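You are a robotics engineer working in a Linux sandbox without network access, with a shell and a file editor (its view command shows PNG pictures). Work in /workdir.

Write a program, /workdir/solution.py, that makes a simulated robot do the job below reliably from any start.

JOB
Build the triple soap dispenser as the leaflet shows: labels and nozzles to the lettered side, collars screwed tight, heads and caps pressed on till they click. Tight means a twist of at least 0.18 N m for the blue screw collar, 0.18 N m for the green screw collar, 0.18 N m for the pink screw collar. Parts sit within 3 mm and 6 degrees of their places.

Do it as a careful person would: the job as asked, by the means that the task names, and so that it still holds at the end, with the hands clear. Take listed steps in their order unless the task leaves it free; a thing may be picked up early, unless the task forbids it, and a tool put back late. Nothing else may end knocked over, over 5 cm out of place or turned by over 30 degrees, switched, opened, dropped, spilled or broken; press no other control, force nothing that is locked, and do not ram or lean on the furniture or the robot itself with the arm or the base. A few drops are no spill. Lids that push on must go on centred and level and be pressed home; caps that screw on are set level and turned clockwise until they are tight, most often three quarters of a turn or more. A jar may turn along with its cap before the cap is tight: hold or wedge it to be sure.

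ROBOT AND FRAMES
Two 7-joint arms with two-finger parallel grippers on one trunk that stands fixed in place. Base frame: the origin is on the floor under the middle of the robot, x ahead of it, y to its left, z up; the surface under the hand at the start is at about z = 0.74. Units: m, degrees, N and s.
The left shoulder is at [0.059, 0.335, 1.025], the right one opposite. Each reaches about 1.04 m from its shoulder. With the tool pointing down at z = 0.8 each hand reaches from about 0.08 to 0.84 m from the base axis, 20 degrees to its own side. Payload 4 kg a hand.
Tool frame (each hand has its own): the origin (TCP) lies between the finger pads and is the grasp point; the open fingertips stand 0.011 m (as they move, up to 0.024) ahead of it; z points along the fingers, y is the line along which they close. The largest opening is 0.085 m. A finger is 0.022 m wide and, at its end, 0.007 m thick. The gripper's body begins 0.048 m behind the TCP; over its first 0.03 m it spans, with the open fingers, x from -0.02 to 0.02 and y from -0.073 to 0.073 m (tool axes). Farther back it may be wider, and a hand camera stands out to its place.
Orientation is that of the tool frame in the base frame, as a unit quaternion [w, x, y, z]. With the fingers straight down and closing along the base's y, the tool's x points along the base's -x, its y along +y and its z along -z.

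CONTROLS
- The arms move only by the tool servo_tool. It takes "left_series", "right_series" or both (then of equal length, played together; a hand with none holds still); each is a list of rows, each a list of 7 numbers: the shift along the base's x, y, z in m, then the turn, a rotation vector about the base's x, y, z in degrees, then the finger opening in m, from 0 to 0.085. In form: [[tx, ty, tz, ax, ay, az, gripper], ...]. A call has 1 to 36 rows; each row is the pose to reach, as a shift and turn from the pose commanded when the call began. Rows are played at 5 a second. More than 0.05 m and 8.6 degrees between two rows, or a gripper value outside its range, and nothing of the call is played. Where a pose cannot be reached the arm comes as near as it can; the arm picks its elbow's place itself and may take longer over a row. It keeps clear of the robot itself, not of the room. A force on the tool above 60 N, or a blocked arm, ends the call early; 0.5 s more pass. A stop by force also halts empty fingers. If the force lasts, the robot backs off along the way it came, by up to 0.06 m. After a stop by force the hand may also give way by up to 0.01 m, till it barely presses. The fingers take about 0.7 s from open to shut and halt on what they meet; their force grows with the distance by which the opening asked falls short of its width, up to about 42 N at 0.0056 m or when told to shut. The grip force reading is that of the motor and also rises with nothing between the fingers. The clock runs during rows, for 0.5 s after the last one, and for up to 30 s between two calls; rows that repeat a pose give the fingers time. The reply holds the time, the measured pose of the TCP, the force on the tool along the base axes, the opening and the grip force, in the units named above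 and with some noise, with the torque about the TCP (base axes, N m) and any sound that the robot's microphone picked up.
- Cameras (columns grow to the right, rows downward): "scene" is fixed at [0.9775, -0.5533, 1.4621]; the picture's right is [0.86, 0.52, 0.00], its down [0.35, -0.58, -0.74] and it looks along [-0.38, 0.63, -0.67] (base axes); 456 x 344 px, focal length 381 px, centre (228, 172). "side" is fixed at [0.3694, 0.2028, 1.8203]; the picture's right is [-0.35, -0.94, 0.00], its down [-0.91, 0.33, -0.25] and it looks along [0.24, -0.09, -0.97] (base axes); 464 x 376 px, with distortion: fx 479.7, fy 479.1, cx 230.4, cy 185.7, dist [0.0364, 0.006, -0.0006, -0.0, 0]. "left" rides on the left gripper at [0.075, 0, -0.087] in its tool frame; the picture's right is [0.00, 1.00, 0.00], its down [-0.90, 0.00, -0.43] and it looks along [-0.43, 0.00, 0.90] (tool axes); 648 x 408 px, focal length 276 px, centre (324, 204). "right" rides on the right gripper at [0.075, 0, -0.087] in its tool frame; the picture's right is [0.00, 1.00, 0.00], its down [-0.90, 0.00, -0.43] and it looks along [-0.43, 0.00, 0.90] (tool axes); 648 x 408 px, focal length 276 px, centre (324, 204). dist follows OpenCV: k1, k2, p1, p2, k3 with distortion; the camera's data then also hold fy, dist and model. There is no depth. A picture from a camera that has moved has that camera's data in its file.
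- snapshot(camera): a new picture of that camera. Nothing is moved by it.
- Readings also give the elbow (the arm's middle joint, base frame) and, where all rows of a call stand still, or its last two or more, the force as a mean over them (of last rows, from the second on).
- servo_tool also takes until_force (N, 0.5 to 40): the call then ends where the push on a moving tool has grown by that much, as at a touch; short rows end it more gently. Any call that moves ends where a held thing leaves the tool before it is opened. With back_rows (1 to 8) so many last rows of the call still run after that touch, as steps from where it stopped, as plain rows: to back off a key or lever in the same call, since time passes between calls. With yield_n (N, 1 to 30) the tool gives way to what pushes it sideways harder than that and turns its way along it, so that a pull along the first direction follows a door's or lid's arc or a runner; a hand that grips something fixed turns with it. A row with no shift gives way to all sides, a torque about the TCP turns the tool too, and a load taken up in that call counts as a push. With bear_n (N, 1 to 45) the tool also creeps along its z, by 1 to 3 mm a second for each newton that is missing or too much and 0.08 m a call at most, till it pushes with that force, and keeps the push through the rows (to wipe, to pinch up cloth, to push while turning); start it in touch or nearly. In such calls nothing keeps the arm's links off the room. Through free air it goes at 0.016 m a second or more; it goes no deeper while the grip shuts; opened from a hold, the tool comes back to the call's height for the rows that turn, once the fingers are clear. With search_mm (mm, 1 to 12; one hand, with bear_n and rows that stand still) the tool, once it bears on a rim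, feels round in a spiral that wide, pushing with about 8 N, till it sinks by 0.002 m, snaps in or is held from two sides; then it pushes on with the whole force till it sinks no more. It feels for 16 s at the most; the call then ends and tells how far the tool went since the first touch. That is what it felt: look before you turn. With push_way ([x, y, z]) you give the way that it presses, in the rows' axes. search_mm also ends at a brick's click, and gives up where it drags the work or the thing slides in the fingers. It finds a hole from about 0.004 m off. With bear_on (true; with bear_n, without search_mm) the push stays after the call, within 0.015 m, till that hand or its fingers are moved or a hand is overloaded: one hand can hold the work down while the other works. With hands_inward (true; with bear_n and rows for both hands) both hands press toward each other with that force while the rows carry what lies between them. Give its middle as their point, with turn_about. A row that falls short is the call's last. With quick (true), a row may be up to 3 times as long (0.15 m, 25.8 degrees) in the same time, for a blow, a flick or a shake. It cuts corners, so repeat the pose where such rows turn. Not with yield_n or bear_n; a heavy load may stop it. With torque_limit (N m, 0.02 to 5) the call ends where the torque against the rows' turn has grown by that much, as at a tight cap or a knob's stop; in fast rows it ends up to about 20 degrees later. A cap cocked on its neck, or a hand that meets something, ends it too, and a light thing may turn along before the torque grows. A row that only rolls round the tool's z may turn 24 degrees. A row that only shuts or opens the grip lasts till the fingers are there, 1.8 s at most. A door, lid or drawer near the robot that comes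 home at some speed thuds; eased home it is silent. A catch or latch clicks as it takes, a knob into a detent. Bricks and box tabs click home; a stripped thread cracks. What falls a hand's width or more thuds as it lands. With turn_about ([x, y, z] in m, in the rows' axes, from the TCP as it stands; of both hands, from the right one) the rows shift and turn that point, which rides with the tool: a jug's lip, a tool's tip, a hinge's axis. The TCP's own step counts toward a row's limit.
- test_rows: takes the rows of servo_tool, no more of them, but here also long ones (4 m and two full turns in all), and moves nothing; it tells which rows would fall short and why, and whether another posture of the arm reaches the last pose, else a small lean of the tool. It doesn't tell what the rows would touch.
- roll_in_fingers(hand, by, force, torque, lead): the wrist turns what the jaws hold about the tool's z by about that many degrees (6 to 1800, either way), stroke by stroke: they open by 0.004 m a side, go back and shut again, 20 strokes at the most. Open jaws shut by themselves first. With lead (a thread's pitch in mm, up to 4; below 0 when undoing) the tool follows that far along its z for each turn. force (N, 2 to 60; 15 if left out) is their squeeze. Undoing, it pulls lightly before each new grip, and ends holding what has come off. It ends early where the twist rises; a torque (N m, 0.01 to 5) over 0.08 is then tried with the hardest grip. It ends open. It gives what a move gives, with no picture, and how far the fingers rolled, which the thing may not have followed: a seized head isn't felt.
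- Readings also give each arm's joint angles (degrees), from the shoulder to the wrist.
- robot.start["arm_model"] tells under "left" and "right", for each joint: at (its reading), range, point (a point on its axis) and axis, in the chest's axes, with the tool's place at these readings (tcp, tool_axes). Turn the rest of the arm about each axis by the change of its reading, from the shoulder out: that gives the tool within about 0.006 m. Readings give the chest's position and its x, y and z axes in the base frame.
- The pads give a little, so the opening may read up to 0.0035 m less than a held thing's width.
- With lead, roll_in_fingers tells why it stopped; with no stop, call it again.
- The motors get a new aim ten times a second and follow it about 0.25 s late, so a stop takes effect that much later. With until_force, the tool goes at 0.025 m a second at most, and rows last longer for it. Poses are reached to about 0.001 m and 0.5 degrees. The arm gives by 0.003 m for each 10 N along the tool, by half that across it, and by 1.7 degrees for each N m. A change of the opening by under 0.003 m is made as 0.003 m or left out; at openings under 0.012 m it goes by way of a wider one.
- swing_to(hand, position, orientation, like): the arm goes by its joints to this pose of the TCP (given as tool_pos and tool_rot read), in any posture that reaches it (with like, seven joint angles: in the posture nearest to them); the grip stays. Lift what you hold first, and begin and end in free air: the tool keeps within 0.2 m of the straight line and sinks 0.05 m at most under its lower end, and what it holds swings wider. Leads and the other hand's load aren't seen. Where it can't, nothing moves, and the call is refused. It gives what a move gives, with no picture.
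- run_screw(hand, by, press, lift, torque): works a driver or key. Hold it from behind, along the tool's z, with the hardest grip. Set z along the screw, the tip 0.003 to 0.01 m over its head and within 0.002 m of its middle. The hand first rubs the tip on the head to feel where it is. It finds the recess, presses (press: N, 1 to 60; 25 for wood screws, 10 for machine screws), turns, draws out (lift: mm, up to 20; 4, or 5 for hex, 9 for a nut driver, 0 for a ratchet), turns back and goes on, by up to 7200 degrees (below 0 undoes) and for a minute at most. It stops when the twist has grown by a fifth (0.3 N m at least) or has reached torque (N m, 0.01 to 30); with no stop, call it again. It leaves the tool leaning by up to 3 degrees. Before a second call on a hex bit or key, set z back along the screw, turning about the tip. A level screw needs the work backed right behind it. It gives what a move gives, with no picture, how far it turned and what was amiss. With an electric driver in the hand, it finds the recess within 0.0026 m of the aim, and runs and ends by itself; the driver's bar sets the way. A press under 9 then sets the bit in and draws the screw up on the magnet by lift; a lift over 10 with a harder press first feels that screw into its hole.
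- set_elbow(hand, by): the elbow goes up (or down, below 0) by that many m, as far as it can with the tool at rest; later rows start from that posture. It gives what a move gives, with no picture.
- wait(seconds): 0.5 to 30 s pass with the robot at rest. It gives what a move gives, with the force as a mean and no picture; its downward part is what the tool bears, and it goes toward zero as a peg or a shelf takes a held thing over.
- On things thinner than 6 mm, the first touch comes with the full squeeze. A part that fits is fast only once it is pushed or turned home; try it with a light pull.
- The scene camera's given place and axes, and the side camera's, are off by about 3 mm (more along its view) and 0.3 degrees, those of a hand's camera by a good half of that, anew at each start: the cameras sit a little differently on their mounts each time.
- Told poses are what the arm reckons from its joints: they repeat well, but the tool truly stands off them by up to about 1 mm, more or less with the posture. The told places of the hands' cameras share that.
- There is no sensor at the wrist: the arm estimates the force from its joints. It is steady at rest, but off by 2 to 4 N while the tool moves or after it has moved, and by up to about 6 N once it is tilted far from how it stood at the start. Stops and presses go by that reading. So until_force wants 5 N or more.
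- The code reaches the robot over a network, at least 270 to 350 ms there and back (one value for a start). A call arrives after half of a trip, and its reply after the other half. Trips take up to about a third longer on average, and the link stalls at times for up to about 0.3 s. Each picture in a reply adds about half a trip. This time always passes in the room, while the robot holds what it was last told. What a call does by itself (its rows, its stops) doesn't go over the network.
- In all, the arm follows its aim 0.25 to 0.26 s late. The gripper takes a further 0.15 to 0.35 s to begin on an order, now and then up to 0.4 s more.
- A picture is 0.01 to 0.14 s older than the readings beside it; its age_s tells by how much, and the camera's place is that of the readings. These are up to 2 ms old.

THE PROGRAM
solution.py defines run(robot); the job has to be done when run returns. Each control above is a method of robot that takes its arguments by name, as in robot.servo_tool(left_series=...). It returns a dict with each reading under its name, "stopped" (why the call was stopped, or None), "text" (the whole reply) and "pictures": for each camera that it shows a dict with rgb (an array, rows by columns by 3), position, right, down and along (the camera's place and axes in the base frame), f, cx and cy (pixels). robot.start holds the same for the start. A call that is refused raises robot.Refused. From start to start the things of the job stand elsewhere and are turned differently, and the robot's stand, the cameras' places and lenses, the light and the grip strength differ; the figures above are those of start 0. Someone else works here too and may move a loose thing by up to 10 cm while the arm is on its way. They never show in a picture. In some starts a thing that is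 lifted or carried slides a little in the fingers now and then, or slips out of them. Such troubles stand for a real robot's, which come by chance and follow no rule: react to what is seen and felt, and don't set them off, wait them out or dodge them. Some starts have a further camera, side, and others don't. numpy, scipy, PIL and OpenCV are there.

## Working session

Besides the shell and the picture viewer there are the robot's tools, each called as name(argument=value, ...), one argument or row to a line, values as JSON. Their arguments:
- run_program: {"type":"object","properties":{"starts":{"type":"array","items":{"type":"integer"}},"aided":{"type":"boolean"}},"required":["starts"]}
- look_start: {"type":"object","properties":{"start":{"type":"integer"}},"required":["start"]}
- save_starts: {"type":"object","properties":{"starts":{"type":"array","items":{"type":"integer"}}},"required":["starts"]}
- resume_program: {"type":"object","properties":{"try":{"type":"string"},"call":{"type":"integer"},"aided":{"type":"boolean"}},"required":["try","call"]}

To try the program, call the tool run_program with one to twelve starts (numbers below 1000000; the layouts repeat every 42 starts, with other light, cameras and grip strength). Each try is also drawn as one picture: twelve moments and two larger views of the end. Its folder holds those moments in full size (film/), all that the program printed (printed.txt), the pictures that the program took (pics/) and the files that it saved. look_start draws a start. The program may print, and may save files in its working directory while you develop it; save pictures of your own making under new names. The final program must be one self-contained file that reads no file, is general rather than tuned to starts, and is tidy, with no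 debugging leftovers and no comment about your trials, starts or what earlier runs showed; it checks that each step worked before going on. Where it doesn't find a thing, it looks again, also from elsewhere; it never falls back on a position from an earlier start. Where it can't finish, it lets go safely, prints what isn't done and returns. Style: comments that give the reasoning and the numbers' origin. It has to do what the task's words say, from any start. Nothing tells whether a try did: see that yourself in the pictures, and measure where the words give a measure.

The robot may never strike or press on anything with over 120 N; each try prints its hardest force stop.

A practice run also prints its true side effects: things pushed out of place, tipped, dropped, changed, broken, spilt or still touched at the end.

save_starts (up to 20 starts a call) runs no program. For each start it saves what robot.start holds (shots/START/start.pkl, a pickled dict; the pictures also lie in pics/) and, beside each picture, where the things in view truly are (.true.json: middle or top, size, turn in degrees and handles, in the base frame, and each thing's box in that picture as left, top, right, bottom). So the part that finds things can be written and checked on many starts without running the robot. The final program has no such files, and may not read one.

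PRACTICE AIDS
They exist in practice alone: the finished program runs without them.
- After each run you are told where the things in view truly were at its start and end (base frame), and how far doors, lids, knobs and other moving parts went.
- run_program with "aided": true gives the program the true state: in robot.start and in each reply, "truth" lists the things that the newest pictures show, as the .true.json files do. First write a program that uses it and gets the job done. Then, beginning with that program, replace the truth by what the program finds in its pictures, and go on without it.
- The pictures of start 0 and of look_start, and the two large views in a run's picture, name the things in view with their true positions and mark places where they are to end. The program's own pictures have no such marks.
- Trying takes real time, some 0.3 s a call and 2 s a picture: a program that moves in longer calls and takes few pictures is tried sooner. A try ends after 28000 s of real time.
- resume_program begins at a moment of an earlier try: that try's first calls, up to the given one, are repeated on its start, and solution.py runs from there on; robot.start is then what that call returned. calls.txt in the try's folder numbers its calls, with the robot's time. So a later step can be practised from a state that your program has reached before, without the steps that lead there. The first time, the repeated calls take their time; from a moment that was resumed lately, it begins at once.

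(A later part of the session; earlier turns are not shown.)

```bash
cd /workdir && cat src/f_find.py src/g_arm.py
```

```text
# ------------------------------------------------------------------------------------------------
# Finding things on the table
# ------------------------------------------------------------------------------------------------

class Ground:
    """A piece of the table (x and y from, x and y to) as a grid onto which pictures are mapped."""

    def __init__(self, area, cell):
        self.corner, self.cell = np.array(area[:2]), cell
        self.shape = tuple(int((high - low) / cell) for low, high in zip(area[:2], area[2:]))
        self.xy = self.corner + cell * np.stack(np.mgrid[:self.shape[0], :self.shape[1]], axis=-1)

    def map(self, view, image, z):
        """The image as it would lie on the level plane at this height; 0 where it has nothing."""
        plane = np.array([[0, self.cell, self.corner[0]], [self.cell, 0, self.corner[1]], [0, 0, z], [0, 0, 1]])
        to_picture = view.lens @ (inverse(view.pose) @ plane)[:3]
        mapped = cv2.warpPerspective(image, to_picture, self.shape[::-1], flags=cv2.INTER_LINEAR | cv2.WARP_INVERSE_MAP)
        mapped[(self.xy - view.pose[:2, 3]) @ view.pose[:2, 2] + (z - view.pose[2, 3]) * view.pose[2, 2] < 0.02] = 0
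        return mapped

    def footprints(self, views, image_of, levels, known):
        """Where something stands that shows in image_of(view) at all these heights, as a mean over the
        views, and where any view sees. The known parts hide what is behind them; near views count most."""
        total, weight = np.zeros((2, *self.shape), np.float32)
        for view in views:
            free = view.open_pixels(known)
            seen = np.min([self.map(view, free, z) for z in levels], axis=0) > 0.9
            seen = seen * (0.1 / (((self.xy - view.pose[:2, 3]) ** 2).sum(axis=2) + 0.1)) ** 2
            total += seen * np.min([self.map(view, image_of(view), z) for z in levels], axis=0)
            weight += seen
        return total / np.maximum(weight, 1e-6), weight > 0.02


def disc(cells):
    return cv2.getStructuringElement(cv2.MORPH_ELLIPSE, (cells, cells))


def largest_patch(mask):
    """The convex outline of the mask's largest patch, filled."""
    patch = np.zeros(mask.shape, np.uint8)
    outlines = cv2.findContours(np.uint8(mask), cv2.RETR_EXTERNAL, cv2.CHAIN_APPROX_SIMPLE)[0]
    if outlines:
        cv2.fillConvexPoly(patch, cv2.convexHull(max(outlines, key=cv2.contourArea)), 1)
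    return patch


class Room:
    """The table's front and right edges, and what stands on it besides the job: leaflet and caddy."""

    def __init__(self, views):
        self.ground = ground = Ground((0.12, -0.75, 1.15, 0.75), 0.005)
        x, y = ground.xy[..., 0], ground.xy[..., 1]
        bare = ground.footprints(views, lambda view: view.likeness("bare"), [TABLE], [])[0]
        self.front = float(x[np.argmax(bare[:, np.abs(y[0]) < 0.55].mean(axis=1) > 0.6), 0])
        gap = (bare[(x[:, 0] > self.front) & (x[:, 0] < self.front + 0.3)].mean(axis=0) < 0.3) & (y[0] < -0.5)
        self.right = float(y[0, gap].max(initial=-0.7))
        self.area = (self.front - 0.03, self.right - 0.03, self.front + 0.62, 0.64)

        # Paper reads over 1.17 and the caddy under 0.5; the table's rear half reads 0.7 to 1.05.
        light, seen = ground.footprints(views, lambda view: view.rgb.mean(axis=2), [TABLE], [])
        rear = seen & (x > self.front + 0.33)
        leaflet = largest_patch(cv2.morphologyEx(np.uint8(rear & (light > 1.13)), cv2.MORPH_CLOSE, disc(3)))
        # A dark picture fills one corner of the leaflet, so its patch is squared off.
        breadth = leaflet[:leaflet.any(axis=1).argmax() + 30].max(axis=0)
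        leaflet = np.maximum.accumulate(cv2.dilate(leaflet, np.ones((1, 51), np.uint8))) & breadth
        caddy = largest_patch(cv2.morphologyEx(np.uint8(rear & (light < 0.55)), cv2.MORPH_OPEN, disc(21)))
        clutter = leaflet | caddy
        self.gaps = ground.cell * (cv2.distanceTransform(1 - clutter, cv2.DIST_L2, 3) - cv2.distanceTransform(clutter, cv2.DIST_L2, 3))
        # The leaflet leans back by 30 degrees and is 0.26 m high. The caddy's handle is 0.21 m high,
        # and its rim, at 0.11, stands out by 2 cm.
        height = np.maximum(np.minimum(1.73 * ground.cell * np.cumsum(leaflet, axis=0), 0.27) * leaflet,
                            np.minimum(0.12 + ground.cell * cv2.distanceTransform(caddy, cv2.DIST_L2, 3), 0.22) * caddy)
        self.height = cv2.dilate(np.float32(height), disc(3))
        height = self.height[::2, ::2]
        lowest = cv2.erode(height, disc(3))
        rim = [(*xy, TABLE + 0.11) for xy in ground.xy[cv2.dilate(caddy, disc(9)) > cv2.dilate(caddy, disc(5))]]
        self.cloud = np.array(rim + [(*xy, TABLE + z) for xy, low, top in zip(ground.xy[::2, ::2][height > 0], lowest[height > 0], height[height > 0])
                                     for z in np.arange(top, low - 0.005, -0.01)]).reshape(-1, 3)

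    def cells(self, xy):
        return tuple(np.moveaxis(np.clip(np.int32((xy - self.ground.corner) / self.ground.cell), 0, np.subtract(self.ground.shape, 1)), -1, 0))

    def hides(self, point, eye):
        """The share of the line of sight that runs through the leaflet or the caddy."""
        line = np.linspace(point, eye, 20)
        return float((line[:, 2] < TABLE + self.height[self.cells(line[:, :2])] - 0.02).mean())

    def free(self, xy):
        """How far these points are inside the open part of the table."""
        return np.minimum(self.gaps[self.cells(xy)], (xy - (self.front, self.right)).min(axis=-1))


def candidates(part, views, known, room, area, count=3):
    """Poses at which the part's footprint is filled with its colour and has none around it, with
    that contrast from 0 to 1, the best first."""
    kind = part.kind
    ground = Ground(area, 0.005 if kind.shape.radius > 0.05 else 0.0025)
    levels = [TABLE + kind.rest + z / 1e3 for z in kind.levels]
    filled, seen = ground.footprints(views, lambda view: view.likeness(part.colour), levels, known)
    if kind.shape.radius > 0.05:        # holes, pockets and inserts leave gaps of up to 30 mm in the big parts
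        filled = cv2.morphologyEx(filled, cv2.MORPH_CLOSE, disc(7))
    seen = np.float32(seen & (ground.xy > (room.front, room.right)).all(axis=-1))
    size = math.ceil((kind.shape.radius + 0.012) / ground.cell)
    grid = np.stack([*np.mgrid[-size:size + 1, -size:size + 1] * ground.cell, np.zeros((2 * size + 1,) * 2)], axis=-1)
    solids = [s for s in kind.shape.solids if s.z0 < kind.levels[-1] / 1e3 <= s.z1]
    spacing = math.degrees(0.005 / kind.shape.radius)
    best, best_yaw = np.zeros((2, *ground.shape))
    for yaw in np.arange(0, kind.outline_period, spacing) if kind.outline_period else [0.0]:
        distance = np.min([s.flat_distance((grid @ turn((0, 0, yaw)))[..., :2]) for s in solids], axis=0)
        means = []
        for zone, unseen in ((distance < -0.001, 0.0), ((distance > 0.002) & (distance < 0.006 + ground.cell), 0.5)):
            zone = np.float32(zone / zone.sum())
            share, found = (cv2.filter2D(image, -1, zone, borderType=cv2.BORDER_CONSTANT) for image in (seen, filled * seen))
            means.append((found + unseen * np.maximum(0.7 - share, 0)) / np.maximum(share, 0.7))
        better = means[0] - means[1] > best
        best[better], best_yaw[better] = (means[0] - means[1])[better], yaw
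    best *= room.free(ground.xy) > 0
    found = []
    for _ in range(count):
        peak = np.unravel_index(best.argmax(), best.shape)
        found.append((float(best[peak]), upright(*ground.xy[peak], TABLE + kind.rest, best_yaw[peak])))
        best[np.linalg.norm(ground.xy - ground.xy[peak], axis=2) < max(0.02, kind.shape.radius / 2)] = 0
    return found


def locate(part, views, known, room, area):
    """Looks for the part standing on the table and sets its pose; tells whether it was found. Each
    view judges by itself, since two of them may disagree by some millimetres about a place."""
    best, yaw = (0.0, None), 8 if part.kind.period else 0
    for contrast, pose in candidates(part, views, known, room, area):
        if contrast > max(0.2, best[0]):
            trial = part.at(pose)
            clearest = sorted(views, key=lambda view: -view.detail(trial.cloud[::5], known))[:3]
            Fit([trial], clearest, known, on_table(0.005, yaw), 0.006 + trial.kind.shape.radius / 20)
            fits = [Fit([trial.at(trial.pose)], [view], known, on_table(0.003, yaw / 4), 0.004) for view in clearest]
            support = sum(fit.support * fit.count for fit in fits) / max(sum(fit.count for fit in fits), 1)
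            log(part.name, round(contrast, 2), round(support, 2), np.round(trial.pose[:2, 3], 3))
            if support > 0.45 and contrast * support > best[0]:
                best = (contrast * support, trial.pose)
    if best[0]:
        part.pose = best[1]
    return best[0] > 0


def sharpness(view, points, normal):
    """How many pixels a centimetre takes up across a patch that faces this way."""
    way = view.pose[:3, 3] - points.mean(axis=0)
    return max(0.0, 0.01 * view.lens[0, 0] * (way @ normal) / length(way) ** 2)


def label_patches(part, pose):
    """Where the labels would be with the part in this pose: points, and the colour that tells. The
    stand has three coloured ones of 56 by 16 mm; a bottle's is white, on a wall of its own colour."""
    if part.kind is STAND:
        return [(carry(pose, np.array([(x + dx, -40.5, z) for dx in range(-20, 21, 5) for z in (13, 15, 17)]) / 1e3), colour)
                for colour, x in zip(COLOURS, POCKETS)]
    return [(carry(pose, np.array([(x, -24.2, z) for x in (-10, -5, 0, 5, 10) for z in range(32, 61, 7)]) / 1e3), part.colour)]


def read_front(part, views, others):
    """Turns the pose of a bottle or the stand so that its -y is the labelled side; tells whether
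    that side could be made out."""
    sides = [part.pose @ upright(0, 0, 0, yaw) for yaw in range(0, 360, part.kind.outline_period)]
    evidence, marks = [], []
    for pose in sides:
        total = weight = 0.0
        for (points, colour), view in itertools.product(label_patches(part, pose), views):
            pixels, shown = sharpness(view, points, -pose[:3, 1]), view.shows(points, others, but=part)
            if pixels > 1.5 and shown.mean() > 0.5:
                share = view.sample(view.likeness(colour), view.project(points[shown])[0][None]).mean()
                total += pixels * ((share - 0.25 if part.kind is STAND else 0.65 - share))
                weight += pixels
        marks.append((round(float(total / max(weight, 1e-6)), 2), round(float(weight), 1)))
        evidence.append(total / max(weight, 4.0))       # an unseen side has none either way
    log(part.name, marks)
    part.pose = sides[int(np.argmax(evidence))]
    first, second = sorted(evidence)[:-3:-1]
    return first - second > 0.2
# ------------------------------------------------------------------------------------------------
# The arms
# ------------------------------------------------------------------------------------------------

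OPEN = 0.085
WRIST_BEHIND = 0.3095   # wrist centre behind the TCP, from arm_model
UPPER_ARM, FOREARM = 0.42, 0.314
WALL = 0.56             # for the wrist: a wall stands at y = 0.68
CEILING = 1.02          # for the TCP: the wrist stands 0.38 m higher, and a shelf hangs at 1.41
REACH = (0.29, 0.715)   # shoulder to wrist with the elbow bent by 135 and by 26 degrees (limits: 145, 2)
FULL_REACH = 0.73       # with 12 degrees, only to get hold of a part
ROLL = (10.0, 310.0)    # see Arm.roll; the last joint's +-175 degrees less room for the elbow's swing
PARK = {"left": (0.45, 0.48, 1.02), "right": (0.40, -0.60, 1.02)}
CLEARING = {"left": (0.38, 0.13, 1.0), "right": (0.38, -0.54, 1.0)}
POINT_DOWN = np.diag([-1.0, 1.0, -1.0])


class Setback(Exception):
    """Something did not go as planned; the step may be tried again."""


class Surprise(Setback):
    """What was met or seen suggests that the stand may have been moved."""


class Stuck(Exception):
    """The step cannot be done."""


def tool_pose(at, yaw, tilt=0.0):
    """Fingers down, closing along a level line. The camera looks toward `yaw`, and `tilt` swings
    the fingertips that way too."""
    return frame(at, turn((0, 0, yaw)) @ turn((0, -tilt, 0)) @ POINT_DOWN)


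def tool_yaw(pose):
    return math.degrees(math.atan2(-pose[0, 1], pose[1, 1]))


def tool_tilt(pose):
    return math.degrees(math.atan2(-pose[2, 0], -pose[2, 2]))


def plumb(pose):
    return tool_pose(pose[:3, 3], tool_yaw(pose))


class Arm:
    def __init__(self, robot, side, readings):
        self.robot, self.side, self.readings = robot, side, readings
        self.sign = 1.0 if side == "left" else -1.0
        self.shoulder = np.add(robot.start["arm_model"][side]["point"][1], robot.start["chest position"])
        self.opening = OPEN             # the commanded opening
        # The camera's pose in the tool frame. Its told place wanders by a millimetre round the tool's
        # as that turns, so it is read only once, and then calibrated.
        told = robot.start["pictures"][side]
        axes = Rotation.from_matrix(np.transpose([told["right"], told["down"], told["along"]]))
        self.mount = inverse(self.pose) @ frame(told["position"], axes.as_matrix())
        self.load = None                # the part in the fingers
        self.grip = None                # its pose in the tool frame, as last seen
        self.seat = None                # the same as it was taken, or after its last slide
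        self.clicked = False            # whether the part being fitted has snapped in
        self.shunned = []               # tool poses at which something went wrong
        self.view = None                # its camera's last picture

    @property
    def pose(self):
        w, x, y, z = self.readings[self.side + "_tool_rot"]
        return frame(self.readings[self.side + "_tool_pos"], Rotation.from_quat([x, y, z, w]).as_matrix())

    @property
    def width(self):
        return self.readings[self.side + "_grip_width"]

    @property
    def force(self):
        return np.array(self.readings[self.side + "_wrist_force"])

    @property
    def twist(self):
        """The torque on the tool about the vertical; positive while it turns something clockwise."""
        return self.readings[self.side + "_torque"][2]

    def holds(self, kind):
        """The pads give by up to 3.5 mm."""
        return self.opening == 0 and -0.0045 < self.width - kind.width < 0.003

    def wrist(self, pose):
        return pose[:3, 3] - WRIST_BEHIND * pose[:3, 2]

    def bearing(self, point):
        return math.degrees(math.atan2(point[1] - self.shoulder[1], point[0] - self.shoulder[0]))

    def roll(self, pose, near=160.0):
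        """How far the tool is turned away from looking straight out from the shoulder, which is
        where the last joint has its dead sector: each arm can only turn one way round from there."""
        return near + wrap(self.sign * (tool_yaw(pose) - self.bearing(self.wrist(pose))) - near)

    def stretch(self, pose):
        return length(self.wrist(pose) - self.shoulder)

    def bend(self, pose):
        """The angle of the wrist with the elbow straight above the line from the shoulder, and how much
        of that is downward: without it the wrist would flip, which the arm avoids by swinging its elbow."""
        arm = self.wrist(pose) - self.shoulder
        inner = math.acos(np.clip((arm @ arm + FOREARM ** 2 - UPPER_ARM ** 2) / (2 * length(arm) * FOREARM), -1, 1))
        slope = math.atan2(arm[2], length(arm[:2])) - inner
        forearm, down = (np.array([*arm[:2] / length(arm[:2]) * math.cos(angle), math.sin(angle)]) for angle in (slope, slope - math.pi / 2))
        return math.degrees(math.acos(np.clip(forearm @ pose[:3, 2], -1, 1))), math.degrees(math.asin(np.clip(down @ pose[:3, 2], -1, 1)))

    def bends_well(self, pose):
        """The wrist bends by up to 117 degrees."""
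        bend, down = self.bend(pose)
        return bend < 110 and down > 12

    def berth(self, pose):
        """How far the wrist stays from the other arm as that is parked, seen from above."""
        shoulder = self.shoulder[:2] * (1, -1)
        other, wrist = PARK["right" if self.sign > 0 else "left"][:2] - shoulder, self.wrist(pose)[:2] - shoulder
        return length(wrist - other * min(max(wrist @ other / (other @ other), 0), 1))

    def reaches(self, pose, limit=REACH[1]):
        """The wrist is 0.12 m thick, and a steep tilt takes up some of the last joint's range."""
        spare = max(0.0, 150 - lean_of(pose))
        return (REACH[0] <= self.stretch(pose) <= limit and ROLL[0] + spare <= self.roll(pose) <= ROLL[1] - spare
                and self.bends_well(pose) and self.wrist(pose)[1] < WALL and self.berth(pose) > 0.13)

    def mishaps(self, pose):
        """How often something went wrong at about this pose."""
        return sum(length(pose[:2, 3] - other[:2, 3]) < 0.04 and length(turn_between(pose, other)) < 25 for other in self.shunned)

    def within_reach(self, pose, limit=REACH[1]):
        """The pose, moved level toward or away from the shoulder as far as the elbow needs."""
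        arm = self.wrist(pose) - self.shoulder
        wanted = np.clip(length(arm), REACH[0], limit)
        flat = math.sqrt(max(wanted ** 2 - arm[2] ** 2, 0.01))
        return shifted(pose, *(arm[:2] * (flat / length(arm[:2]) - 1)))

    def above(self, pose, height):
        """This much higher, and drawn in if the arm would otherwise be stretched more than it is there."""
        return self.within_reach(shifted(pose, z=height), max(REACH[1], self.stretch(pose)))

    def path(self, goals, step=0.04):
        """Poses along straight lines from the present pose, turning the way round that the last
        joint allows. That joint reads about 160 less the roll."""
        poses, start = [], self.pose
        roll = self.roll(start, 160 - self.readings[self.side + "_joint angles"][6])
        for goal in goals:
            spin = wrap(tool_yaw(goal) - tool_yaw(start))
            swing = wrap(self.bearing(self.wrist(goal)) - self.bearing(self.wrist(start)))
            if abs(spin - swing) > 15:
                spin += 360 * round((self.sign * (self.roll(goal) - roll) + swing - spin) / 360)
            rest = turn_between(start, upright(0, 0, 0, -spin) @ goal)
            shift = goal[:3, 3] - start[:3, 3]
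            count = max(1, math.ceil(length(shift) / step), math.ceil((abs(spin) + length(rest)) / 8))
            for t in np.arange(1, count) / count:
                pose = frame(start[:3, 3] + t * shift, turn((0, 0, t * spin)) @ turn(t * rest) @ start[:3, :3])
                poses.append(self.within_reach(pose) if abs(spin) > 15 else pose)
            poses.append(goal)
            start, roll = goal, roll + self.sign * (spin - swing)
        return [pose for last, goal in zip([self.pose] + poses, poses) for pose in self._split(last, goal)]

    @staticmethod
    def _split(start, goal):
        """Keeps a row under its limit of 0.05 m."""
        count = math.ceil(length(goal[:3, 3] - start[:3, 3]) / 0.048)
        return [frame(start[:3, 3] + t * (goal[:3, 3] - start[:3, 3]), turn(t * turn_between(start, goal)) @ start[:3, :3])
                for t in np.arange(1, count) / count] + [goal]

    def rows(self, poses, start):
        return [[*map(float, pose[:3, 3] - start[:3, 3]), *map(float, turn_between(start, pose)),
                 float(self.opening)] for pose in poses]

    def call(self, control, **arguments):
        reply = getattr(self.robot, control)(**arguments)
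        self.readings.update(reply)
        self.clicked = (self.clicked or "heard: snap" in reply["text"]) and "heard: pop" not in reply["text"]
        return reply

    def play(self, poses, **options):
        """Runs the poses as rows and gives the last reply. Rows count from the commanded pose, which
        is not told; counting from the measured one makes each move correct the one before."""
        start = self.pose
        for first in range(0, len(poses), 20):      # 20 rows of 8 degrees stay short of half a turn
            part = poses[first:first + 20]
            reply = self.call("servo_tool", **{self.side + "_series": self.rows(part, start)}, **options)
            if reply["stopped"] or self.miss(part[-1]) > 0.03:
                break
            start = part[-1]
        return reply

    def miss(self, goal):
        """How far the tool is from the goal, with a degree counted as 2 mm."""
        return max(length(self.pose[:3, 3] - goal[:3, 3]), 0.002 * length(turn_between(self.pose, goal)))

    def move(self, *goals, step=0.04, within=0.004, if_needed=False):
        """Through free air, by way of each goal, to `within` of the last. Where the arm cannot get
        there, it goes back the way it came, though not down."""
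        if if_needed and self.miss(goals[-1]) <= within:
            return
        poses = self.path(goals, step)
        route = [self.pose] + poses
        for _ in range(3):
            stopped = self.play(poses + poses[-1:])["stopped"]
            if stopped:
                raise Surprise(stopped)
            if self.miss(route[-1]) <= within:
                return
            self.raise_elbow()
            reached = len(route) - 1 - int(np.argmin([self.miss(pose) for pose in route[::-1]]))
            poses = self.path(route[reached + 1:] or route[-1:], step)
        if self.miss(route[-1]) > 0.006:
            self.shunned.append(route[-1])
            self.play(self.path([self.above(pose, max(0.0, self.pose[2, 3] - pose[2, 3])) for pose in route[reached::-1]]))
            raise Setback("the arm fell short")

    def feel_to(self, goal, force=10, step=0.01):
        """Slowly along a straight line; tells whether it touched something on the way. The force
        reading wanders by up to 4 N while the arm moves."""
        return bool(self.play(self.path([goal], step) + [goal], until_force=force)["stopped"])

    def descend(self, goal, within=0.001):
        """Down among the parts, where nothing should be in the way."""
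        self.move(self.above(goal, self.pose[2, 3] - goal[2, 3]), within=0.002, if_needed=True)
        if self.feel_to(goal):
            self.shunned.append(goal)
            raise Surprise("something is in the way of the hand")
        self.move(goal, step=0.005, within=within, if_needed=True)

    def rise(self, height):
        """Straight up to this height of the TCP. An empty hand that cannot get there loses its tilt."""
        goal = shifted(self.pose, z=height - self.pose[2, 3])
        try:
            if height > self.pose[2, 3] + 0.002:
                self.move(self.within_reach(goal), step=0.02, within=0.006)
        except Setback:
            if self.load or lean_of(goal) > 170:
                raise
            self.move(self.within_reach(plumb(goal)), step=0.02, within=0.02)

    def press(self, forces, idle):
        """Bears straight down with one force after the other until the part snaps in, then eases off.
        The arm gives unevenly, and the side force that this brings jams the part. So each round
        yields to it, as counted from the `idle` reading."""
        start = self.pose[2, 3]

        def bear(force):
            aside = np.clip(0.00025 * (self.force - idle), -0.002, 0.002) * (1, 1, 0)
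            self.play([shifted(self.pose, *aside)] * 6, bear_n=force, push_way=[0, 0, -1])
            log("bear", force, np.round(aside[:2] * 1e3, 1), np.round(self.force - idle, 1), round((start - self.pose[2, 3]) * 1e3, 1), self.clicked)

        for force in forces:
            if not self.clicked and start - self.pose[2, 3] < 0.003:        # further down, the pads are sliding
                bear(force)
        bear(6)

    def look(self):
        self.call("wait", seconds=0.5)      # the arm creeps on by 0.3 mm after a move
        self.view = View(self.robot.snapshot(camera=self.side)["pictures"][self.side], self)
        return self.view

    def set_fingers(self, opening):
        self.opening = float(np.clip(opening, 0, OPEN))
        self.play([self.pose])

    def facing(self, at, roll, tilt=0.0):
        """The tool at this point, turned by `roll` from looking straight out."""
        return tool_pose(at, self.bearing(at) + self.sign * roll, tilt)

    def park(self):
        """Out on its own side, yet far enough from the shoulder that the upper arm leans forward."""
        goal = self.facing(PARK[self.side], np.clip(self.roll(self.pose), 90, 230))
        if length(self.pose[:3, 3] - goal[:3, 3]) > 0.02:
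            self.move(shifted(self.pose, z=max(0.0, 0.95 - self.pose[2, 3])), goal)

    def raise_elbow(self):
        """Under a tilted tool the elbow drifts sideways, toward the wall or the robot's head."""
        line, elbow = (point - self.shoulder for point in (self.wrist(self.pose), self.readings[self.side + "_elbow"]))
        if abs(np.cross(line, elbow)[2]) > 0.1 * length(line[:2]):
            self.call("set_elbow", hand=self.side, by=0.2)

    def untwist(self):
        """Turning the tool swings the elbow round, and once the upper arm leans back or the wrist has
        flipped the arm cannot find its way out again. So it is then swung into a plain posture, away from wall and shelf."""
        joints = self.readings[self.side + "_joint angles"]
        if joints[1] > 3 and abs(joints[2]) < 75 and abs(joints[4]) < 100 and joints[5] > 0:
            return
        goal = self.facing(CLEARING[self.side], np.clip(self.roll(self.pose), 110, 230))
        self.rise(0.96)
        self.play(self.path([plumb(frame(goal[:3, 3], self.pose[:3, :3]))]))
        x, y, z, w = map(float, Rotation.from_matrix(goal[:3, :3]).as_quat())
        try:
            self.call("swing_to", hand=self.side, position=list(CLEARING[self.side]), orientation=[w, x, y, z],
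                      like=[-self.sign * self.bearing(goal[:3, 3]), 12, 0, 100, 0, 70, 175 - self.roll(goal)])
        except self.robot.Refused:
            pass
```

```bash
cd /workdir && cat src/h_plan.py
```

```text
# ------------------------------------------------------------------------------------------------
# Choosing grips and routes. A hold is the tool's pose in the frame of the part that it grips.
# Costs are in made-up units, of which a tilt of 20 degrees or a gap of only 10 mm counts as one.
# ------------------------------------------------------------------------------------------------

TILTS = (0, 10, -10, 20, -20, 30, -30, 38, -38, 45, -45)


def table_gaps(tool, opening):
    """How high each of the gripper's boxes is above the table."""
    up = (tool[2, 0], -abs(tool[2, 1]), tool[2, 2])
    return tool[2, 3] - TABLE + (gripper_boxes(opening) * up).min(axis=1).sum(axis=1)


def clearance(tool, opening, cloud):
    """The gripper's least distance from the points, up to 2 cm."""
    boxes = gripper_boxes(opening)
    points = carry(inverse(tool), cloud)
    points[:, 1] = np.abs(points[:, 1])
    x, y, z = points.T
    points = points[(y < 0.1) & (z < 0.045) & (np.abs(x) < np.where(z < -0.055, 0.12, 0.04))]   # the rest is 2 cm off
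    gaps = np.maximum(np.maximum(boxes[:, :1] - points, points - boxes[:, 1:]), 0)
    return math.sqrt((gaps ** 2).sum(axis=2).min(initial=0.02 ** 2))


def nearby(cloud, point):
    """The points that a gripper at this point could come near: within a cone that opens upward."""
    rise = cloud[:, 2] - point[2]
    return cloud[(rise > -0.04) & (np.hypot(*(cloud[:, :2] - point[:2]).T) < 0.19 + 1.3 * rise)]


def tool_on(kind, yaw, tilt, along=0.0, raised=0.0):
    height = kind.low + raised + kind.bite * math.cos(math.radians(tilt)) + 0.011 * abs(math.sin(math.radians(tilt)))
    return tool_pose((along / 1e3, 0, height), yaw, tilt) @ frame((0, 0, kind.bite - fingertips(kind.width)))


def suits(kind, hold):
    """Whether the fingers miss all else of the part: its nozzle, flange or shoulders."""
    return clearance(hold, kind.width + 0.008, kind.cloud) > 0.0015


@functools.lru_cache(maxsize=None)
def standing_holds(kind):
    """The holds from the part's top, with their costs. The yoke is taken 4 mm higher where it lies on the table."""
    holds = [(abs(along) / 40 + raised / 0.004, tool_on(kind, yaw, tilt, along, raised))
             for yaw in kind.facets for along in kind.flats or (0,)
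             for tilt in TILTS for raised in ((0, 0.004) if kind.flats else (0,))]
    return [(cost, hold) for cost, hold in holds if suits(kind, hold)]


def squared(grip, kind):
    """The part's pose in the tool frame once the pads have centred it and laid it along their faces."""
    point, line = carry(grip, (0, 0, kind.span.mean())), grip[:3, 1 if kind.flats else 2]
    along = Rotation.align_vectors([line * ((0, 1, 0) if kind.flats else (1, 0, 1))], [line])[0].as_matrix()
    return frame(point * (1, 0, 1), along) @ frame(-point) @ grip


def turned_down(hold, lean, yaw=0.0):
    """The tool's attitude when it has swung the part about the closing line to this lean."""
    return tool_pose((0, 0, 0), yaw, tool_tilt(hold) - math.copysign(lean, tool_tilt(hold)))


def fallen_holds(part, lean, cramped=False):
    """The holds, with their costs, that swing a fallen part to this lean. The gripper tilts by 45
    degrees toward its camera and 60 away before it meets the table, so a quarter turn is shared
    between taking and setting down. The pads are placed to have much of the part between them,
    yet to leave it little to fall when the fingertips are down on the table. Where it is `cramped`,
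    holds with the pads off to either side, or with less of the part between them, are offered too.
    A head that falls more than 5 mm catches its nozzle on a finger and tumbles."""
    kind, holds = part.kind, []
    tips = fingertips(kind.width)
    aside, bite = np.mgrid[-14:15:2, -2:23:2].reshape(2, -1) / 1e3
    shifts = np.column_stack([aside, 0 * aside, bite - tips])
    axis = np.outer(np.arange(*kind.span, 0.001), (0, 0, 1))
    uphill = math.degrees(math.atan2(part.pose[2, 1], part.pose[2, 0]))
    for yaw, tilt in itertools.product(uphill + np.arange(0, 360, 15), np.arange(-180, 180, 7.5)):
        centred = tool_pose((0, 0, kind.span.mean()), yaw, tilt)
        taking, setting = part.pose @ centred, turned_down(centred, lean)
        if abs(taking[2, 1]) > 0.26 or not all(-47 < tool_tilt(tool) < 62 for tool in (taking, setting)):
            continue
        x, _, z = np.moveaxis(carry(inverse(centred), axis) - shifts[:, None], -1, 0)
        contact = ((np.abs(x) < 0.01) & (z < tips - 0.001) & (z > tips - 0.035)).sum(axis=1)       # in mm
        gap = table_gaps(taking, kind.width + 0.012).min() + shifts @ taking[2, :3]
        fall = (carry(setting @ inverse(centred), kind.cloud)[:, 2].min() - TABLE + 0.002
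                - table_gaps(setting, kind.width).min() - shifts @ setting[2, :3])
        cost = np.maximum(fall, 0) / (0.001 if kind is HEAD and lean < 45 else 0.003) + np.maximum(13 - contact, 0) / 2 + np.maximum(0.004 - gap, 0) / 0.002 + np.abs(aside) / 0.02
        cost[(contact < 5) | (gap < 0.002) | (fall > 0.02)] = np.inf
        groups = (np.digitize(aside, (-0.005, 0.005)) + 3 * (contact < 10)) * cramped
        for group in np.unique(groups):
            fitting = (k for k in np.argsort(cost) if groups[k] == group and cost[k] < np.inf and suits(kind, centred @ frame(shifts[k])))
            holds += [(cost[k] + 10 * abs(taking[2, 1]), centred @ frame(shifts[k])) for k in itertools.islice(fitting, 1)]
    return holds


def resting(kind, hold, lean, xy, yaw):
    """The pose of a held part at this lean and spot, lowered till it or the fingertips meet the table."""
    tool = turned_down(hold, lean, yaw)
    pose = tool @ inverse(hold)
    gap = min(carry(pose, kind.cloud)[:, 2].min() - TABLE, table_gaps(tool, kind.width).min() - 0.002)
    return shifted(pose, *(xy - carry(pose, kind.middle)[:2]), -gap)


def pose_cost(arm, tool, opening, cloud, least):
    """What speaks against bringing the tool down there; infinite if it cannot be done."""
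    gaps = table_gaps(tool, opening)
    if gaps[0] < 0.001 or not arm.reaches(tool, FULL_REACH):
        return math.inf
    room = gaps[2:].min()
    for height in (0, 0.03, 0.06):
        room = min(room, clearance(arm.above(tool, height), opening, cloud))
        if room < least:
            return math.inf
    top = shifted(tool, z=0.1)
    return (4 * (1 - room / 0.02) ** 2 + ((180 - lean_of(tool)) / 28) ** 2 + (max(0.0, arm.stretch(top) - 0.68) / 0.024) ** 2
            + max(0.0, 0.36 - arm.stretch(tool)) / 0.04 + max(0.0, 30 - arm.bend(tool)[1]) / 8 + max(0.0, arm.bend(top)[0] - 90) / 10
            + max(0.0, 0.22 - arm.berth(tool)) / 0.03
            + max(0.0, arm.wrist(tool)[1] - WALL + 0.08) / 0.02 + 4 * arm.mishaps(tool))


def best_touch(arms, point, cloud, shift=(0, 0, 0)):
    """The cost, the arm and the tool's pose for bearing on a point with the shut fingertips, or with
    their lowest edge, and for moving on from there by `shift`."""
    cloud, options = nearby(cloud, point), []
    for arm, yaw, tilt in itertools.product(arms, range(0, 360, 15), TILTS):
        tool = tool_pose(point, yaw, tilt) @ frame((-0.011 * np.sign(tilt), 0, -fingertips(0)))
        cost = abs(tilt) / 10 + pose_cost(arm, tool, 0.0, cloud, 0.003)
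        if cost < math.inf and np.any(shift):
            cost += pose_cost(arm, shifted(tool, *shift), 0.0, cloud, 0.003)
        options.append((cost, arm, tool))
    return min(options, key=lambda option: option[0])


class Plan:
    """One way to carry a part: the arm, its hold, how wide the fingers may open on the way in, and
    the part's pose at the far end."""

    def __init__(self, cost, part, arm, hold, opening, end=None):
        self.cost, self.part, self.arm, self.hold, self.opening, self.end = cost, part, arm, hold, opening, end


def cheapest(plans):
    return min(filter(None, plans), key=lambda plan: plan.cost, default=None)


def takings(arms, part, holds, cloud):
    """The plans, as yet without an end, to take the part by one of these holds."""
    kind, plans = part.kind, []
    cloud = nearby(cloud, carry(part.pose, (0, 0, kind.low)))
    for arm, (cost, hold) in itertools.product(arms, holds):
        for spare, extra in ((0.024, 0.0), (0.012, 1.0), (0.007, 3.0)):
            extra += pose_cost(arm, part.pose @ hold, kind.width + spare, cloud, 0.003)
            if extra < math.inf:
                plans.append(Plan(cost + extra, part, arm, hold, kind.width + spare))
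            if extra < 3:
                break
    return plans


def best_plan(plans, ends_for, cloud, lift, wanted=lambda end: True):
    """The cheapest of these plans together with one of the ends_for(hold) that is wanted, or None.
    The tool must be able to come straight down there from `lift` above."""
    best, clouds = None, {}
    for plan in sorted(plans, key=lambda plan: plan.cost):
        if best and plan.cost >= best.cost:
            break
        arm, kind, ends = plan.arm, plan.part.kind, []
        for end in ends_for(plan.hold):
            tool = end @ plan.hold
            if not (arm.reaches(tool) and arm.reaches(shifted(tool, z=lift))):
                continue
            spot = tuple(np.round(tool[:3, 3] / 0.02) * 0.02)
            if spot not in clouds:
                clouds[spot] = nearby(cloud, np.array(spot))
            start = plan.part.pose @ plan.hold
            ends.append((plan.cost + pose_cost(arm, tool, kind.width + 0.008, clouds[spot], 0.0015)
                         + abs(arm.roll(start) - arm.roll(tool)) / 300 + 2 * length(tool[:2, 3] - start[:2, 3]), end))
        for cost, end in sorted(ends, key=lambda entry: entry[0]):
            if cost < (best.cost if best else math.inf) and wanted(end):
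                best = Plan(cost, plan.part, arm, plan.hold, plan.opening, end)
    return best


class Skyline:
    """How high the hand and its load have to be over each spot: 2 cm above the floor, or above
    whatever stands within 1.5 cm of it."""
    CORNER, CELL, SHAPE = np.array([-0.1, -1.0]), 0.005, (280, 400)

    def __init__(self, cloud, floor):
        self.heights = np.full(self.SHAPE, floor, np.float32)
        np.maximum.at(self.heights, self.cells(cloud), cloud[:, 2])
        self.heights = cv2.dilate(self.heights, disc(7)) + 0.02

    def cells(self, points):
        return tuple(np.clip(np.int32((points[:, :2] - self.CORNER) / self.CELL), 0, np.subtract(self.SHAPE, 1)).T)

    def lifts(self, arm, tools):
        """How much higher each of these tool poses has to be; below 0 if it could be lower."""
        points = np.concatenate([np.stack(np.meshgrid(*(np.linspace(low, high, math.ceil((high - low) / 0.02) + 1) for low, high in box.T)),
                                          axis=-1).reshape(-1, 3) for box in gripper_boxes(max(arm.width, arm.opening))])
        points = np.concatenate([points, points * (1, -1, 1)] + ([carry(arm.grip, arm.load.kind.cloud)] if arm.load else []))
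        return np.array([(self.heights[self.cells(body)] - body[:, 2]).max() for body in (carry(tool, points) for tool in tools)])


class Route:
    """The poses, 3 cm apart, from where the arm is by way of the goals, each as high as the skyline
    demands. A `low` route also sinks as far as that allows."""

    def __init__(self, arm, goals, skyline, low):
        self.arm, self.skyline, self.plain = arm, skyline, [arm.pose] + arm.path(goals, 0.03)
        given = np.array([pose[2, 3] for pose in self.plain])
        needed = given + np.maximum(skyline.lifts(arm, self.plain), -1.0 if low else 0.0)
        self.excess = np.maximum(needed - CEILING, 0).sum()
        needed[[0, -1]] = np.maximum(needed, given)[[0, -1]]
        # The arm cuts corners, so it climbs a row early, and by 3 cm a row at most.
        apart = np.abs(np.subtract.outer(*[np.arange(len(given))] * 2))
        heights = np.minimum((needed - 0.03 * np.maximum(apart - 1, 0)).max(axis=1), CEILING)
        self.poses = [shifted(pose, z=lift) for pose, lift in zip(self.plain, heights - given)]

    def risk(self, room):
        """Grows with the length, and with the chance that the load would end off the open table if it
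        fell: it then goes on by about 2 cm and 0.7 times the height that it fell from."""
        kind = self.arm.load.kind
        places = np.array([carry(pose @ self.arm.grip, kind.middle) for pose in self.poses])
        falls = np.maximum(places[:, 2] - kind.middle[2] - TABLE, 0)
        return (0.01 + np.exp(-room.free(places[:, :2]) / (0.02 + 0.7 * falls))).sum()

    def bows(self):
        """The low routes that bow out from this one, by up to 14 cm, and that the arm follows easily."""
        arm, span = self.arm, length(self.plain[-1][:2, 3] - self.plain[0][:2, 3])
        shares = np.sin(np.linspace(0, math.pi, len(self.plain))) ** 0.7
        for depth, way in itertools.product([depth for depth in (0.07, 0.14) if depth < span], range(0, 360, 45)):
            goals = [shifted(pose, *share * depth * heading(way)) for pose, share in zip(self.plain[1:], shares[1:])]
            route = Route(arm, goals, self.skyline, True)
            if not route.excess and all(arm.reaches(pose) and arm.stretch(pose) > 0.36 for pose in route.poses[2:-2]):
                yield route
```

```bash
cd /workdir && cat src/i_bench.py
```

```text
# ------------------------------------------------------------------------------------------------
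# What is on the table, and the looking that keeps this up to date
# ------------------------------------------------------------------------------------------------

# x, y toward the arm's own side, roll and tilt of views that together cover the table and, being
# turned different ways, tell how the camera sits on its mount.
SURVEY = ((0.62, 0.42, 40, 12), (0.62, 0.14, 40, 12), (0.42, 0.07, 80, 0), (0.52, 0.14, 115, 0),
          (0.52, 0.42, 80, 0), (0.42, 0.42, 170, 10), (0.42, 0.14, 205, 10))


class Bench:
    def __init__(self, robot):
        readings = dict(robot.start)
        self.arms = [Arm(robot, side, readings) for side in ("left", "right")]
        self.room = None
        self.stand = Part("stand", STAND, colour="slate")
        self.rack = Part("rack", RACK, colour="wood")
        self.trestle = Part("yoke rest", TRESTLE, colour="wood")
        self.fitted = [self.stand]
        self.in_doubt = False       # whether the place of these has to be found again
        self.loose = ([Part(colour + " bottle", BOTTLE, colour=colour) for colour in COLOURS] + [Part("yoke", YOKE, colour="slate")]
                      + [Part(f"{colour} {name}", kind, colour=colour)
                         for name, kind in (("collar", COLLAR), ("head", HEAD)) for colour in COLOURS]
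                      + [Part("cap", CAP, colour="black") for _ in POSTS] + [Part("insert", INSERT, colour="white") for _ in SLOTS])

    @property
    def yoked(self):
        return any(part.kind is YOKE for part in self.fitted)

    def standing(self, but=None):
        """The parts that are in no hand and whose place is known."""
        return [part for part in self.fitted + self.loose + [self.rack, self.trestle]
                if part.pose is not None and part is not but and all(part is not arm.load for arm in self.arms)]

    def missing(self):
        """The parts whose place is not known, the tall ones first: they hide the others."""
        parts = [part for part in [self.rack, self.stand] + self.loose if part.pose is None and not part.racked]
        return sorted(parts, key=lambda part: part.kind is not BOTTLE)

    def cloud(self, but=None):
        return np.concatenate([part.cloud for part in self.standing(but)] + [self.room.cloud])

    def top(self):
        """The height of the tallest part, also of one that may have been moved unseen."""
        return max([part.cloud[:, 2].max() for part in self.standing()] + [TABLE + BOTTLE.shape.height])

    def lose(self, part, where=None):
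        racked = [other for other in self.loose if other.racked] + [self.rack]
        for other in racked if part in racked else [part]:
            other.lose(other.middle if where is None else where)

    # -- moving about ----------------------------------------------------------------------------

    def call_on(self, arm):
        """Only one arm works at a time; the other waits at its side."""
        for other in self.arms:
            if other is not arm:
                other.park()
        if not arm.load:
            arm.untwist()

    def route_to(self, arm, goal, low):
        """Straight, or else nearer the robot where the leaflet or the caddy is in the way, and untilted
        where the wrist needs that. A low route goes round tall things and keeps from the table's edge."""
        skyline, routes = Skyline(self.cloud(), TABLE if low else self.top()), []
        for back, tilted in itertools.product((0, 0.06, 0.12, 0.18), (True, False)):
            by_way_of = [arm.within_reach(shifted(pose if tilted else plumb(pose), x=-back))
                         for pose in (arm.pose, goal) if back or not tilted]
            route = Route(arm, by_way_of + [goal], skyline, low)
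            awkward = tilted and not all(arm.bends_well(pose) for pose in route.poses[2:-2])
            routes.append((route.excess + back / 50 + awkward / 100, route))
            if not route.excess and not awkward:
                break
        route = min(routes, key=lambda entry: entry[0])[1]
        return min([route, *route.bows()], key=lambda other: other.risk(self.room)) if low else route

    def travel(self, arm, goal, low=False):
        """To the goal, or as far above it as things demand. A load is carried `low` while all places
        are known, so that it comes to less harm if it falls."""
        self.call_on(arm)
        poses = self.route_to(arm, goal, low and not self.missing() and not self.in_doubt).poses
        log("travel", len(poses), np.round([poses[k][2, 3] for k in (0, len(poses) // 4, len(poses) // 2, -1)], 3), np.round([poses[k][:2, 3] for k in (0, len(poses) // 2, -1)], 2).tolist() if low else "")
        arm.rise(poses[0][2, 3])
        arm.move(*map(arm.within_reach, poses[1:]), step=0.048)
        arm.raise_elbow()

    def withdraw(self, arm):
        arm.rise(min(CEILING, self.top() + 0.055))

    def look_at(self, points, normal=None, unlike=()):
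        """Takes a picture from where the points show best, if they can be seen at all, and from another
        side than the views in `unlike`. A patch of wall has a `normal`. A loaded hand only shifts."""
        parts, middle, options = self.standing(), points.mean(axis=0), []
        loaded = [arm for arm in self.arms if arm.load]
        # Under the ceiling, a held insert clears a fitted one by only a centimetre.
        skyline = Skyline(self.cloud(), self.top() - (0.015 if loaded else 0))
        for arm in loaded or self.arms:
            if arm.load:
                tools = [shifted(arm.pose, x, y) for x, y in itertools.product(np.linspace(-0.08, 0.08, 5), repeat=2)]
            else:
                tools = [arm.facing((*(middle[:2] + shift), z), roll, tilt) for shift in itertools.product(np.linspace(-0.16, 0.16, 5), repeat=2)
                         for z, tilt in ((0.9, 0), (0.9, 25), (1.0, 0)) for roll in range(45, 280, 45)]
            for tool, lift in zip(tools, skyline.lifts(arm, tools)):
                tool = shifted(tool, z=max(lift, 0.0))
                if arm.reaches(tool) and tool[2, 3] <= CEILING and (arm.load or arm.berth(tool) > 0.22) and not arm.mishaps(tool):
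                    view = arm.view.from_tool(tool)
                    worth = view.detail(points, parts) * (1 if normal is None else sharpness(view, points, normal))
                    for other in unlike:        # in full from 45 degrees apart
                        ways = [(one.pose[:3, 3] - middle) / length(one.pose[:3, 3] - middle) for one in (view, other)]
                        worth *= min(1.0, (1 - ways[0] @ ways[1]) / 0.3)
                    effort = length(tool[:3, 3] - arm.pose[:3, 3]) + abs(arm.roll(tool) - arm.roll(arm.pose)) / 400
                    options.append((worth / (1 + effort + 10 * self.room.hides(middle, view.pose[:3, 3])), arm, tool))
        worth, arm, tool = max(options, key=lambda option: option[0], default=(0, None, None))
        if worth <= 0:
            return []
        self.travel(arm, tool)
        return [arm.look()]

    def look_round(self, point, radius):
        """Three pictures of what is at this point, from different sides."""
        points, views = np.array([point + r * heading(angle) for angle in range(0, 360, 45) for r in (radius / 3, radius)]), []
        for _ in range(3):
            views += self.look_at(points, unlike=views)
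        return views

    # -- finding ---------------------------------------------------------------------------------

    def survey(self):
        """Finds the room and the parts, and calibrates the cameras on them."""
        views = []
        for arm in reversed(self.arms):
            arm.untwist()
        for arm in self.arms:
            self.call_on(arm)
            for x, y, roll, tilt in SURVEY:
                arm.move(arm.facing((x, arm.sign * y, CEILING), roll, tilt))
                views.append(arm.look())
        self.room = Room(views)
        found = [part for part in self.missing() if self.spot(part, views, self.room.area)]
        for arm in self.arms:
            calibrate(arm, [view for view in views if view.arm is arm], found)
        for part in found + [part for part in self.standing() if part.racked]:
            clearest = max(views, key=lambda view: view.detail(part.cloud[::5], self.standing(part)))
            self.refit(part, [clearest])
            if part.kind in (STAND, BOTTLE):
                part.front_known = read_front(part, views, self.standing())
        return True

    def spot(self, part, views, area):
        """Looks for a part standing upright in these views, and places what goes with it."""
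        if not locate(part, views, self.standing(part), self.room, area):
            return False
        if part.kind is YOKE:
            self.trestle.pose = shifted(part.pose, z=-YOKE.rest)
        if part is self.rack:
            slots = [Part("slot", INSERT, part.pose @ frame((x / 1e3, 0, 0.012)), "white") for x in SLOTS]
            slots.sort(key=lambda slot: -Fit([slot], views, [part], on_table(0.002, 0), 0.003).support)
            for insert, slot in zip([other for other in self.loose if other.racked], slots):
                insert.pose = slot.pose
        return True

    def examine(self, part, view, refuted):
        """Goes to look closely at what may be the part in this view; tells whether it was."""
        for _ in range(2):
            contrast, point = sighting(part, [view], self.standing(), self.room, self.room.area, refuted)
            log("sighting", part.name, round(contrast, 2), point)
            if contrast < 0.15:
                break
            refuted.append(point)
            views = self.look_round(point, part.kind.size + 0.015)
            nearer = sighting(part, views, self.standing(), self.room, (*(point[:2] - 0.07), *(point[:2] + 0.07)))
            if nearer[0] > 0.15 and recognise(part, views, self.standing(), nearer[1]):
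                log("FOUND", part.name, np.round(part.middle, 3), round(lean_of(part.pose)))
                if part.kind is YOKE and part.stands and abs(part.pose[2, 3] - TABLE - YOKE.rest) < 0.003:
                    self.trestle.pose = shifted(part.pose, z=-YOKE.rest)
                return True
        return False

    def find(self, part):
        """Looks for a part from new places: first round where it was, then all over the table."""
        areas, refuted = [self.room.area], []
        if part.last_seen is not None:
            areas[:0] = [(*(part.last_seen - margin), *(part.last_seen + margin)) for margin in (0.07, 0.22)]
        for area in areas:
            xy = Ground(area, 0.02).xy.reshape(-1, 2)
            unseen = np.column_stack([xy, np.full(len(xy), TABLE + 0.01)])[(self.room.free(xy) > 0) & (xy[:, 0] < 0.93)]
            views = []
            while len(unseen) and len(views) < 14:
                crowd = np.linalg.norm(unseen[:, None, :2] - unseen[::5, :2], axis=2) < 0.17
                patch = crowd[:, crowd.sum(axis=0).argmax()]
                new = self.look_at(unseen[patch])
                views += new
                if new and (self.examine(part, new[0], refuted) if part.kind.width else self.spot(part, views, self.room.area)):
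                    return
                shown = new[0].shows(unseen, self.standing(), margin=25) if new else patch
                unseen = unseen[~(shown if shown.any() else patch)]
        raise Stuck(f"the {part.name} is nowhere to be seen")

    def find_front(self, part):
        """Looks at one side after the other until it is clear which has the label."""
        views, first = [], part.pose
        for yaw in range(0, 360, part.kind.outline_period):
            if not part.front_known:
                side = first @ upright(0, 0, 0, yaw)
                views += self.look_at(np.concatenate([p for p, _ in label_patches(part, side)]), -side[:3, 1])
                self.insist_on(part, views[-1:], 0.005)
                part.front_known = read_front(part, views, self.standing())
        if not part.front_known:
            raise Setback(f"the label of the {part.name} cannot be made out")

    def likely_moves(self, views):
        """The moves of the build, by up to 13 cm and 30 degrees, after which its colours and the bare
        table round it agree best with the views."""
        pivot, yaws = self.stand.pose[:3, 3], np.arange(-30, 31, 3.0)
        shifts = np.mgrid[-0.13:0.131:0.0065, -0.13:0.131:0.0065, :1].reshape(3, -1).T
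        border = carry(self.stand.pose, np.insert(Prism(16, 0, 0, 127, 37).ring, 2, 0, axis=1))
        patches = [(part.cloud[::9], part.colour) for part in self.fitted] + [(border, "bare")]
        scores = np.zeros((len(yaws), len(shifts)))
        for view, (points, colour) in itertools.product(views, patches):
            image = 0.3 + (view.likeness(colour) - 0.3) * view.open_pixels([])
            points = points[view.shows(points, self.fitted)] - pivot
            for row, yaw in zip(scores, yaws if len(points) else ()):
                moved = pivot + points @ turn((0, 0, -yaw)) + shifts[:, None]
                row += view.sample(image, view.project(moved)[0]).sum(axis=1)
        return [nudge(np.array([*shifts[best % len(shifts)], 0, 0, yaws[best // len(shifts)]]), pivot)
                for best in np.argsort(-scores, axis=None)[:60:5]]

    def find_build(self):
        """Finds the stand again, with all that is in it, and gives the views. Shifted along its length it
        still matches up to 0.6 of its edges, so the best of several fits is taken, and a poor one
        only after more views. Bottles may be askew till the yoke is on, so they are left out."""
        points = np.concatenate([part.cloud[::20] for part in self.fitted])
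        views = self.look_at(points) or [arm.look() for arm in self.arms]
        views += self.look_at(points, unlike=views)
        for least in (0.63, 0.56, 0.48, 0.4):
            views += self.look_at(points, unlike=views)
            fits = [self.fit_build(views, 0.008, move, not self.yoked) for move in [np.eye(4)] + self.likely_moves(views)]
            fit, move = max(fits, key=lambda entry: entry[0].support * (entry[0].count > 100))
            if fit.support > least:
                self.move_build(move)
                return views
        raise Stuck("the stand is nowhere to be seen")

    # -- measuring -------------------------------------------------------------------------------

    def refit(self, part, views, reach=0.005):
        """Sets a part onto its edges; tells whether it is there, as far as the views show."""
        trial, yaw = part.at(part.pose), 6 if part.kind.period or not part.stands else 0
        fit = Fit([trial], views, self.standing(part), on_table(reach, yaw), reach, frame(part.middle)) if views else None
        if not fit or fit.count < 20:
            return True
        log("refit", part.name, np.round(fit.moved[[0, 1, 5]] * (1e3, 1e3, 1), 1), round(fit.support, 2), fit.count)
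        if fit.support > 0.35:
            part.pose = trial.pose
        return fit.support > 0.35

    def confirm(self, part, views):
        """Whether a fitted part is there. An empty neck has much the same edges as an insert's flange,
        but is not white."""
        if part.kind is INSERT:
            ring = carry(part.pose, [(*0.01 * heading(angle)[:2], 0.08) for angle in range(0, 360, 15)])
            white = [view.sample(view.likeness("bare"), view.project(ring)[0][None])[0][view.shows(ring, self.standing(), part)] for view in views]
            if sum(map(np.sum, white)) <= 0.5 * sum(map(len, white)):
                return False
        return self.refit(part, views, 0.003)

    def insist_on(self, part, views, reach):
        if not self.refit(part, views, reach):
            self.lose(part)
            raise Setback(f"the {part.name} is not where it was")

    def take_stock(self, view):
        """Gives up the places of parts that this view shows to have gone. A part that is there fills
        0.2 of its outline with its colour at the least, and a big one 0.45."""
        for part in self.loose + [self.rack]:
            if part in self.standing() and part.kind is not INSERT:
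                points = part.cloud[::5]
                shown = view.shows(points, self.standing(), but=part)
                if shown.mean() > 0.6 and view.sample(view.likeness(part.colour), view.project(points[shown])[0][None]).mean() < (
                        0.3 if part.kind.size > 0.05 else 0.12):
                    log("GONE", part.name)
                    self.lose(part)

    def fit_build(self, views, reach, move=np.eye(4), stand_only=False):
        """Fits all that is built so far as one body, starting after this move; gives the fit and the whole move."""
        trials = [part.at(move @ part.pose) for part in self.fitted]
        others = trials + [part for part in self.standing() if part not in self.fitted]
        fit = Fit(trials[:1] if stand_only else trials, views, others, on_table(max(reach, 0.003), 1.5), reach)
        log("build", np.round(fit.moved[[0, 1, 5]] * (1e3, 1e3, 1), 1), round(fit.support, 2), fit.count, np.round(fit.doubt[[0, 1, 5]] * (1e3, 1e3, 1), 2))
        return fit, trials[0].pose @ inverse(self.stand.pose)

    def move_build(self, move):
        for part in self.fitted:
            part.pose = move @ part.pose

    def measure_build(self, views, reach):
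        """One view finds 0.45 to 0.9 of the build's edges where it is in its place."""
        fit, move = self.fit_build(views, reach)
        if fit.support > 0.35:
            self.move_build(move)
        elif fit.count >= 20:
            raise Surprise("the stand is not where it was")

    def askew(self, bottle, views):
        """Whether a bottle is wedged in its pocket, where it then leans by 5 degrees; if so, its pose follows."""
        trial = bottle.at(bottle.pose)
        fit = Fit([trial], views, self.standing(bottle), (0.001, 0.001, 0.002, 4, 4, 2), 0.008)
        log("lean", bottle.name, round(lean_of(trial.pose), 1), round(fit.support, 2), fit.count)
        if lean_of(trial.pose) > 2.5 and fit.support > 0.45:
            bottle.pose = trial.pose
        return not bottle.stands

    def measure_load(self, arm, view):
        """Sees how the upright load sits in the fingers: a big one may have slid down, which one view
        tells from 3 mm on, and the facets of a neck or head turn it as the pads close. The place of
        a round part is known better from how it was taken than it can be seen here."""
        part, kind, fits = arm.load, arm.load.kind, []
        if not arm.holds(kind):
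            raise Setback(f"the {part.name} has slipped in the fingers")
        if not kind.period:
            return
        seat = arm.pose @ arm.seat
        for slide in (0, 0.005, 0.01, 0.015) if kind.size > 0.05 else (0,):
            view.held = [part.at(shifted(seat, z=-slide))]
            freedom = (0.0004, 0.0003, 0.002 if slide else 0.0002, 0.3, 0.3, 0.5 if kind.flats else 4)
            fit = Fit(view.held, [view], self.standing(), freedom, 0.003, upright(*carry(view.held[0].pose, (0, 0, kind.low)), tool_yaw(arm.pose)))
            slid = seat[2, 3] - view.held[0].pose[2, 3]
            if not slide or slid > 0.003:
                fits.append((fit.support - (0.1 if slide else 0), slid, view.held, fit))
        _, slid, view.held, fit = max(fits, key=lambda entry: entry[0])
        log("in hand", round(arm.width * 1e3, 1), round(slid * 1e3, 1), np.round(fit.moved * (1e3, 1e3, 1e3, 1, 1, 1), 1), round(fit.support, 2), fit.count)
        if fit.support < 0.3:
            view.held = [part.at(seat)]
        elif kind is HEAD:
            view.held = [part.at(seat @ upright(0, 0, 0, fit.moved[5]))]
        elif slid > 0.003:
            arm.seat = inverse(arm.pose) @ shifted(seat, z=-slid)
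        arm.grip = inverse(arm.pose) @ view.held[0].pose
```

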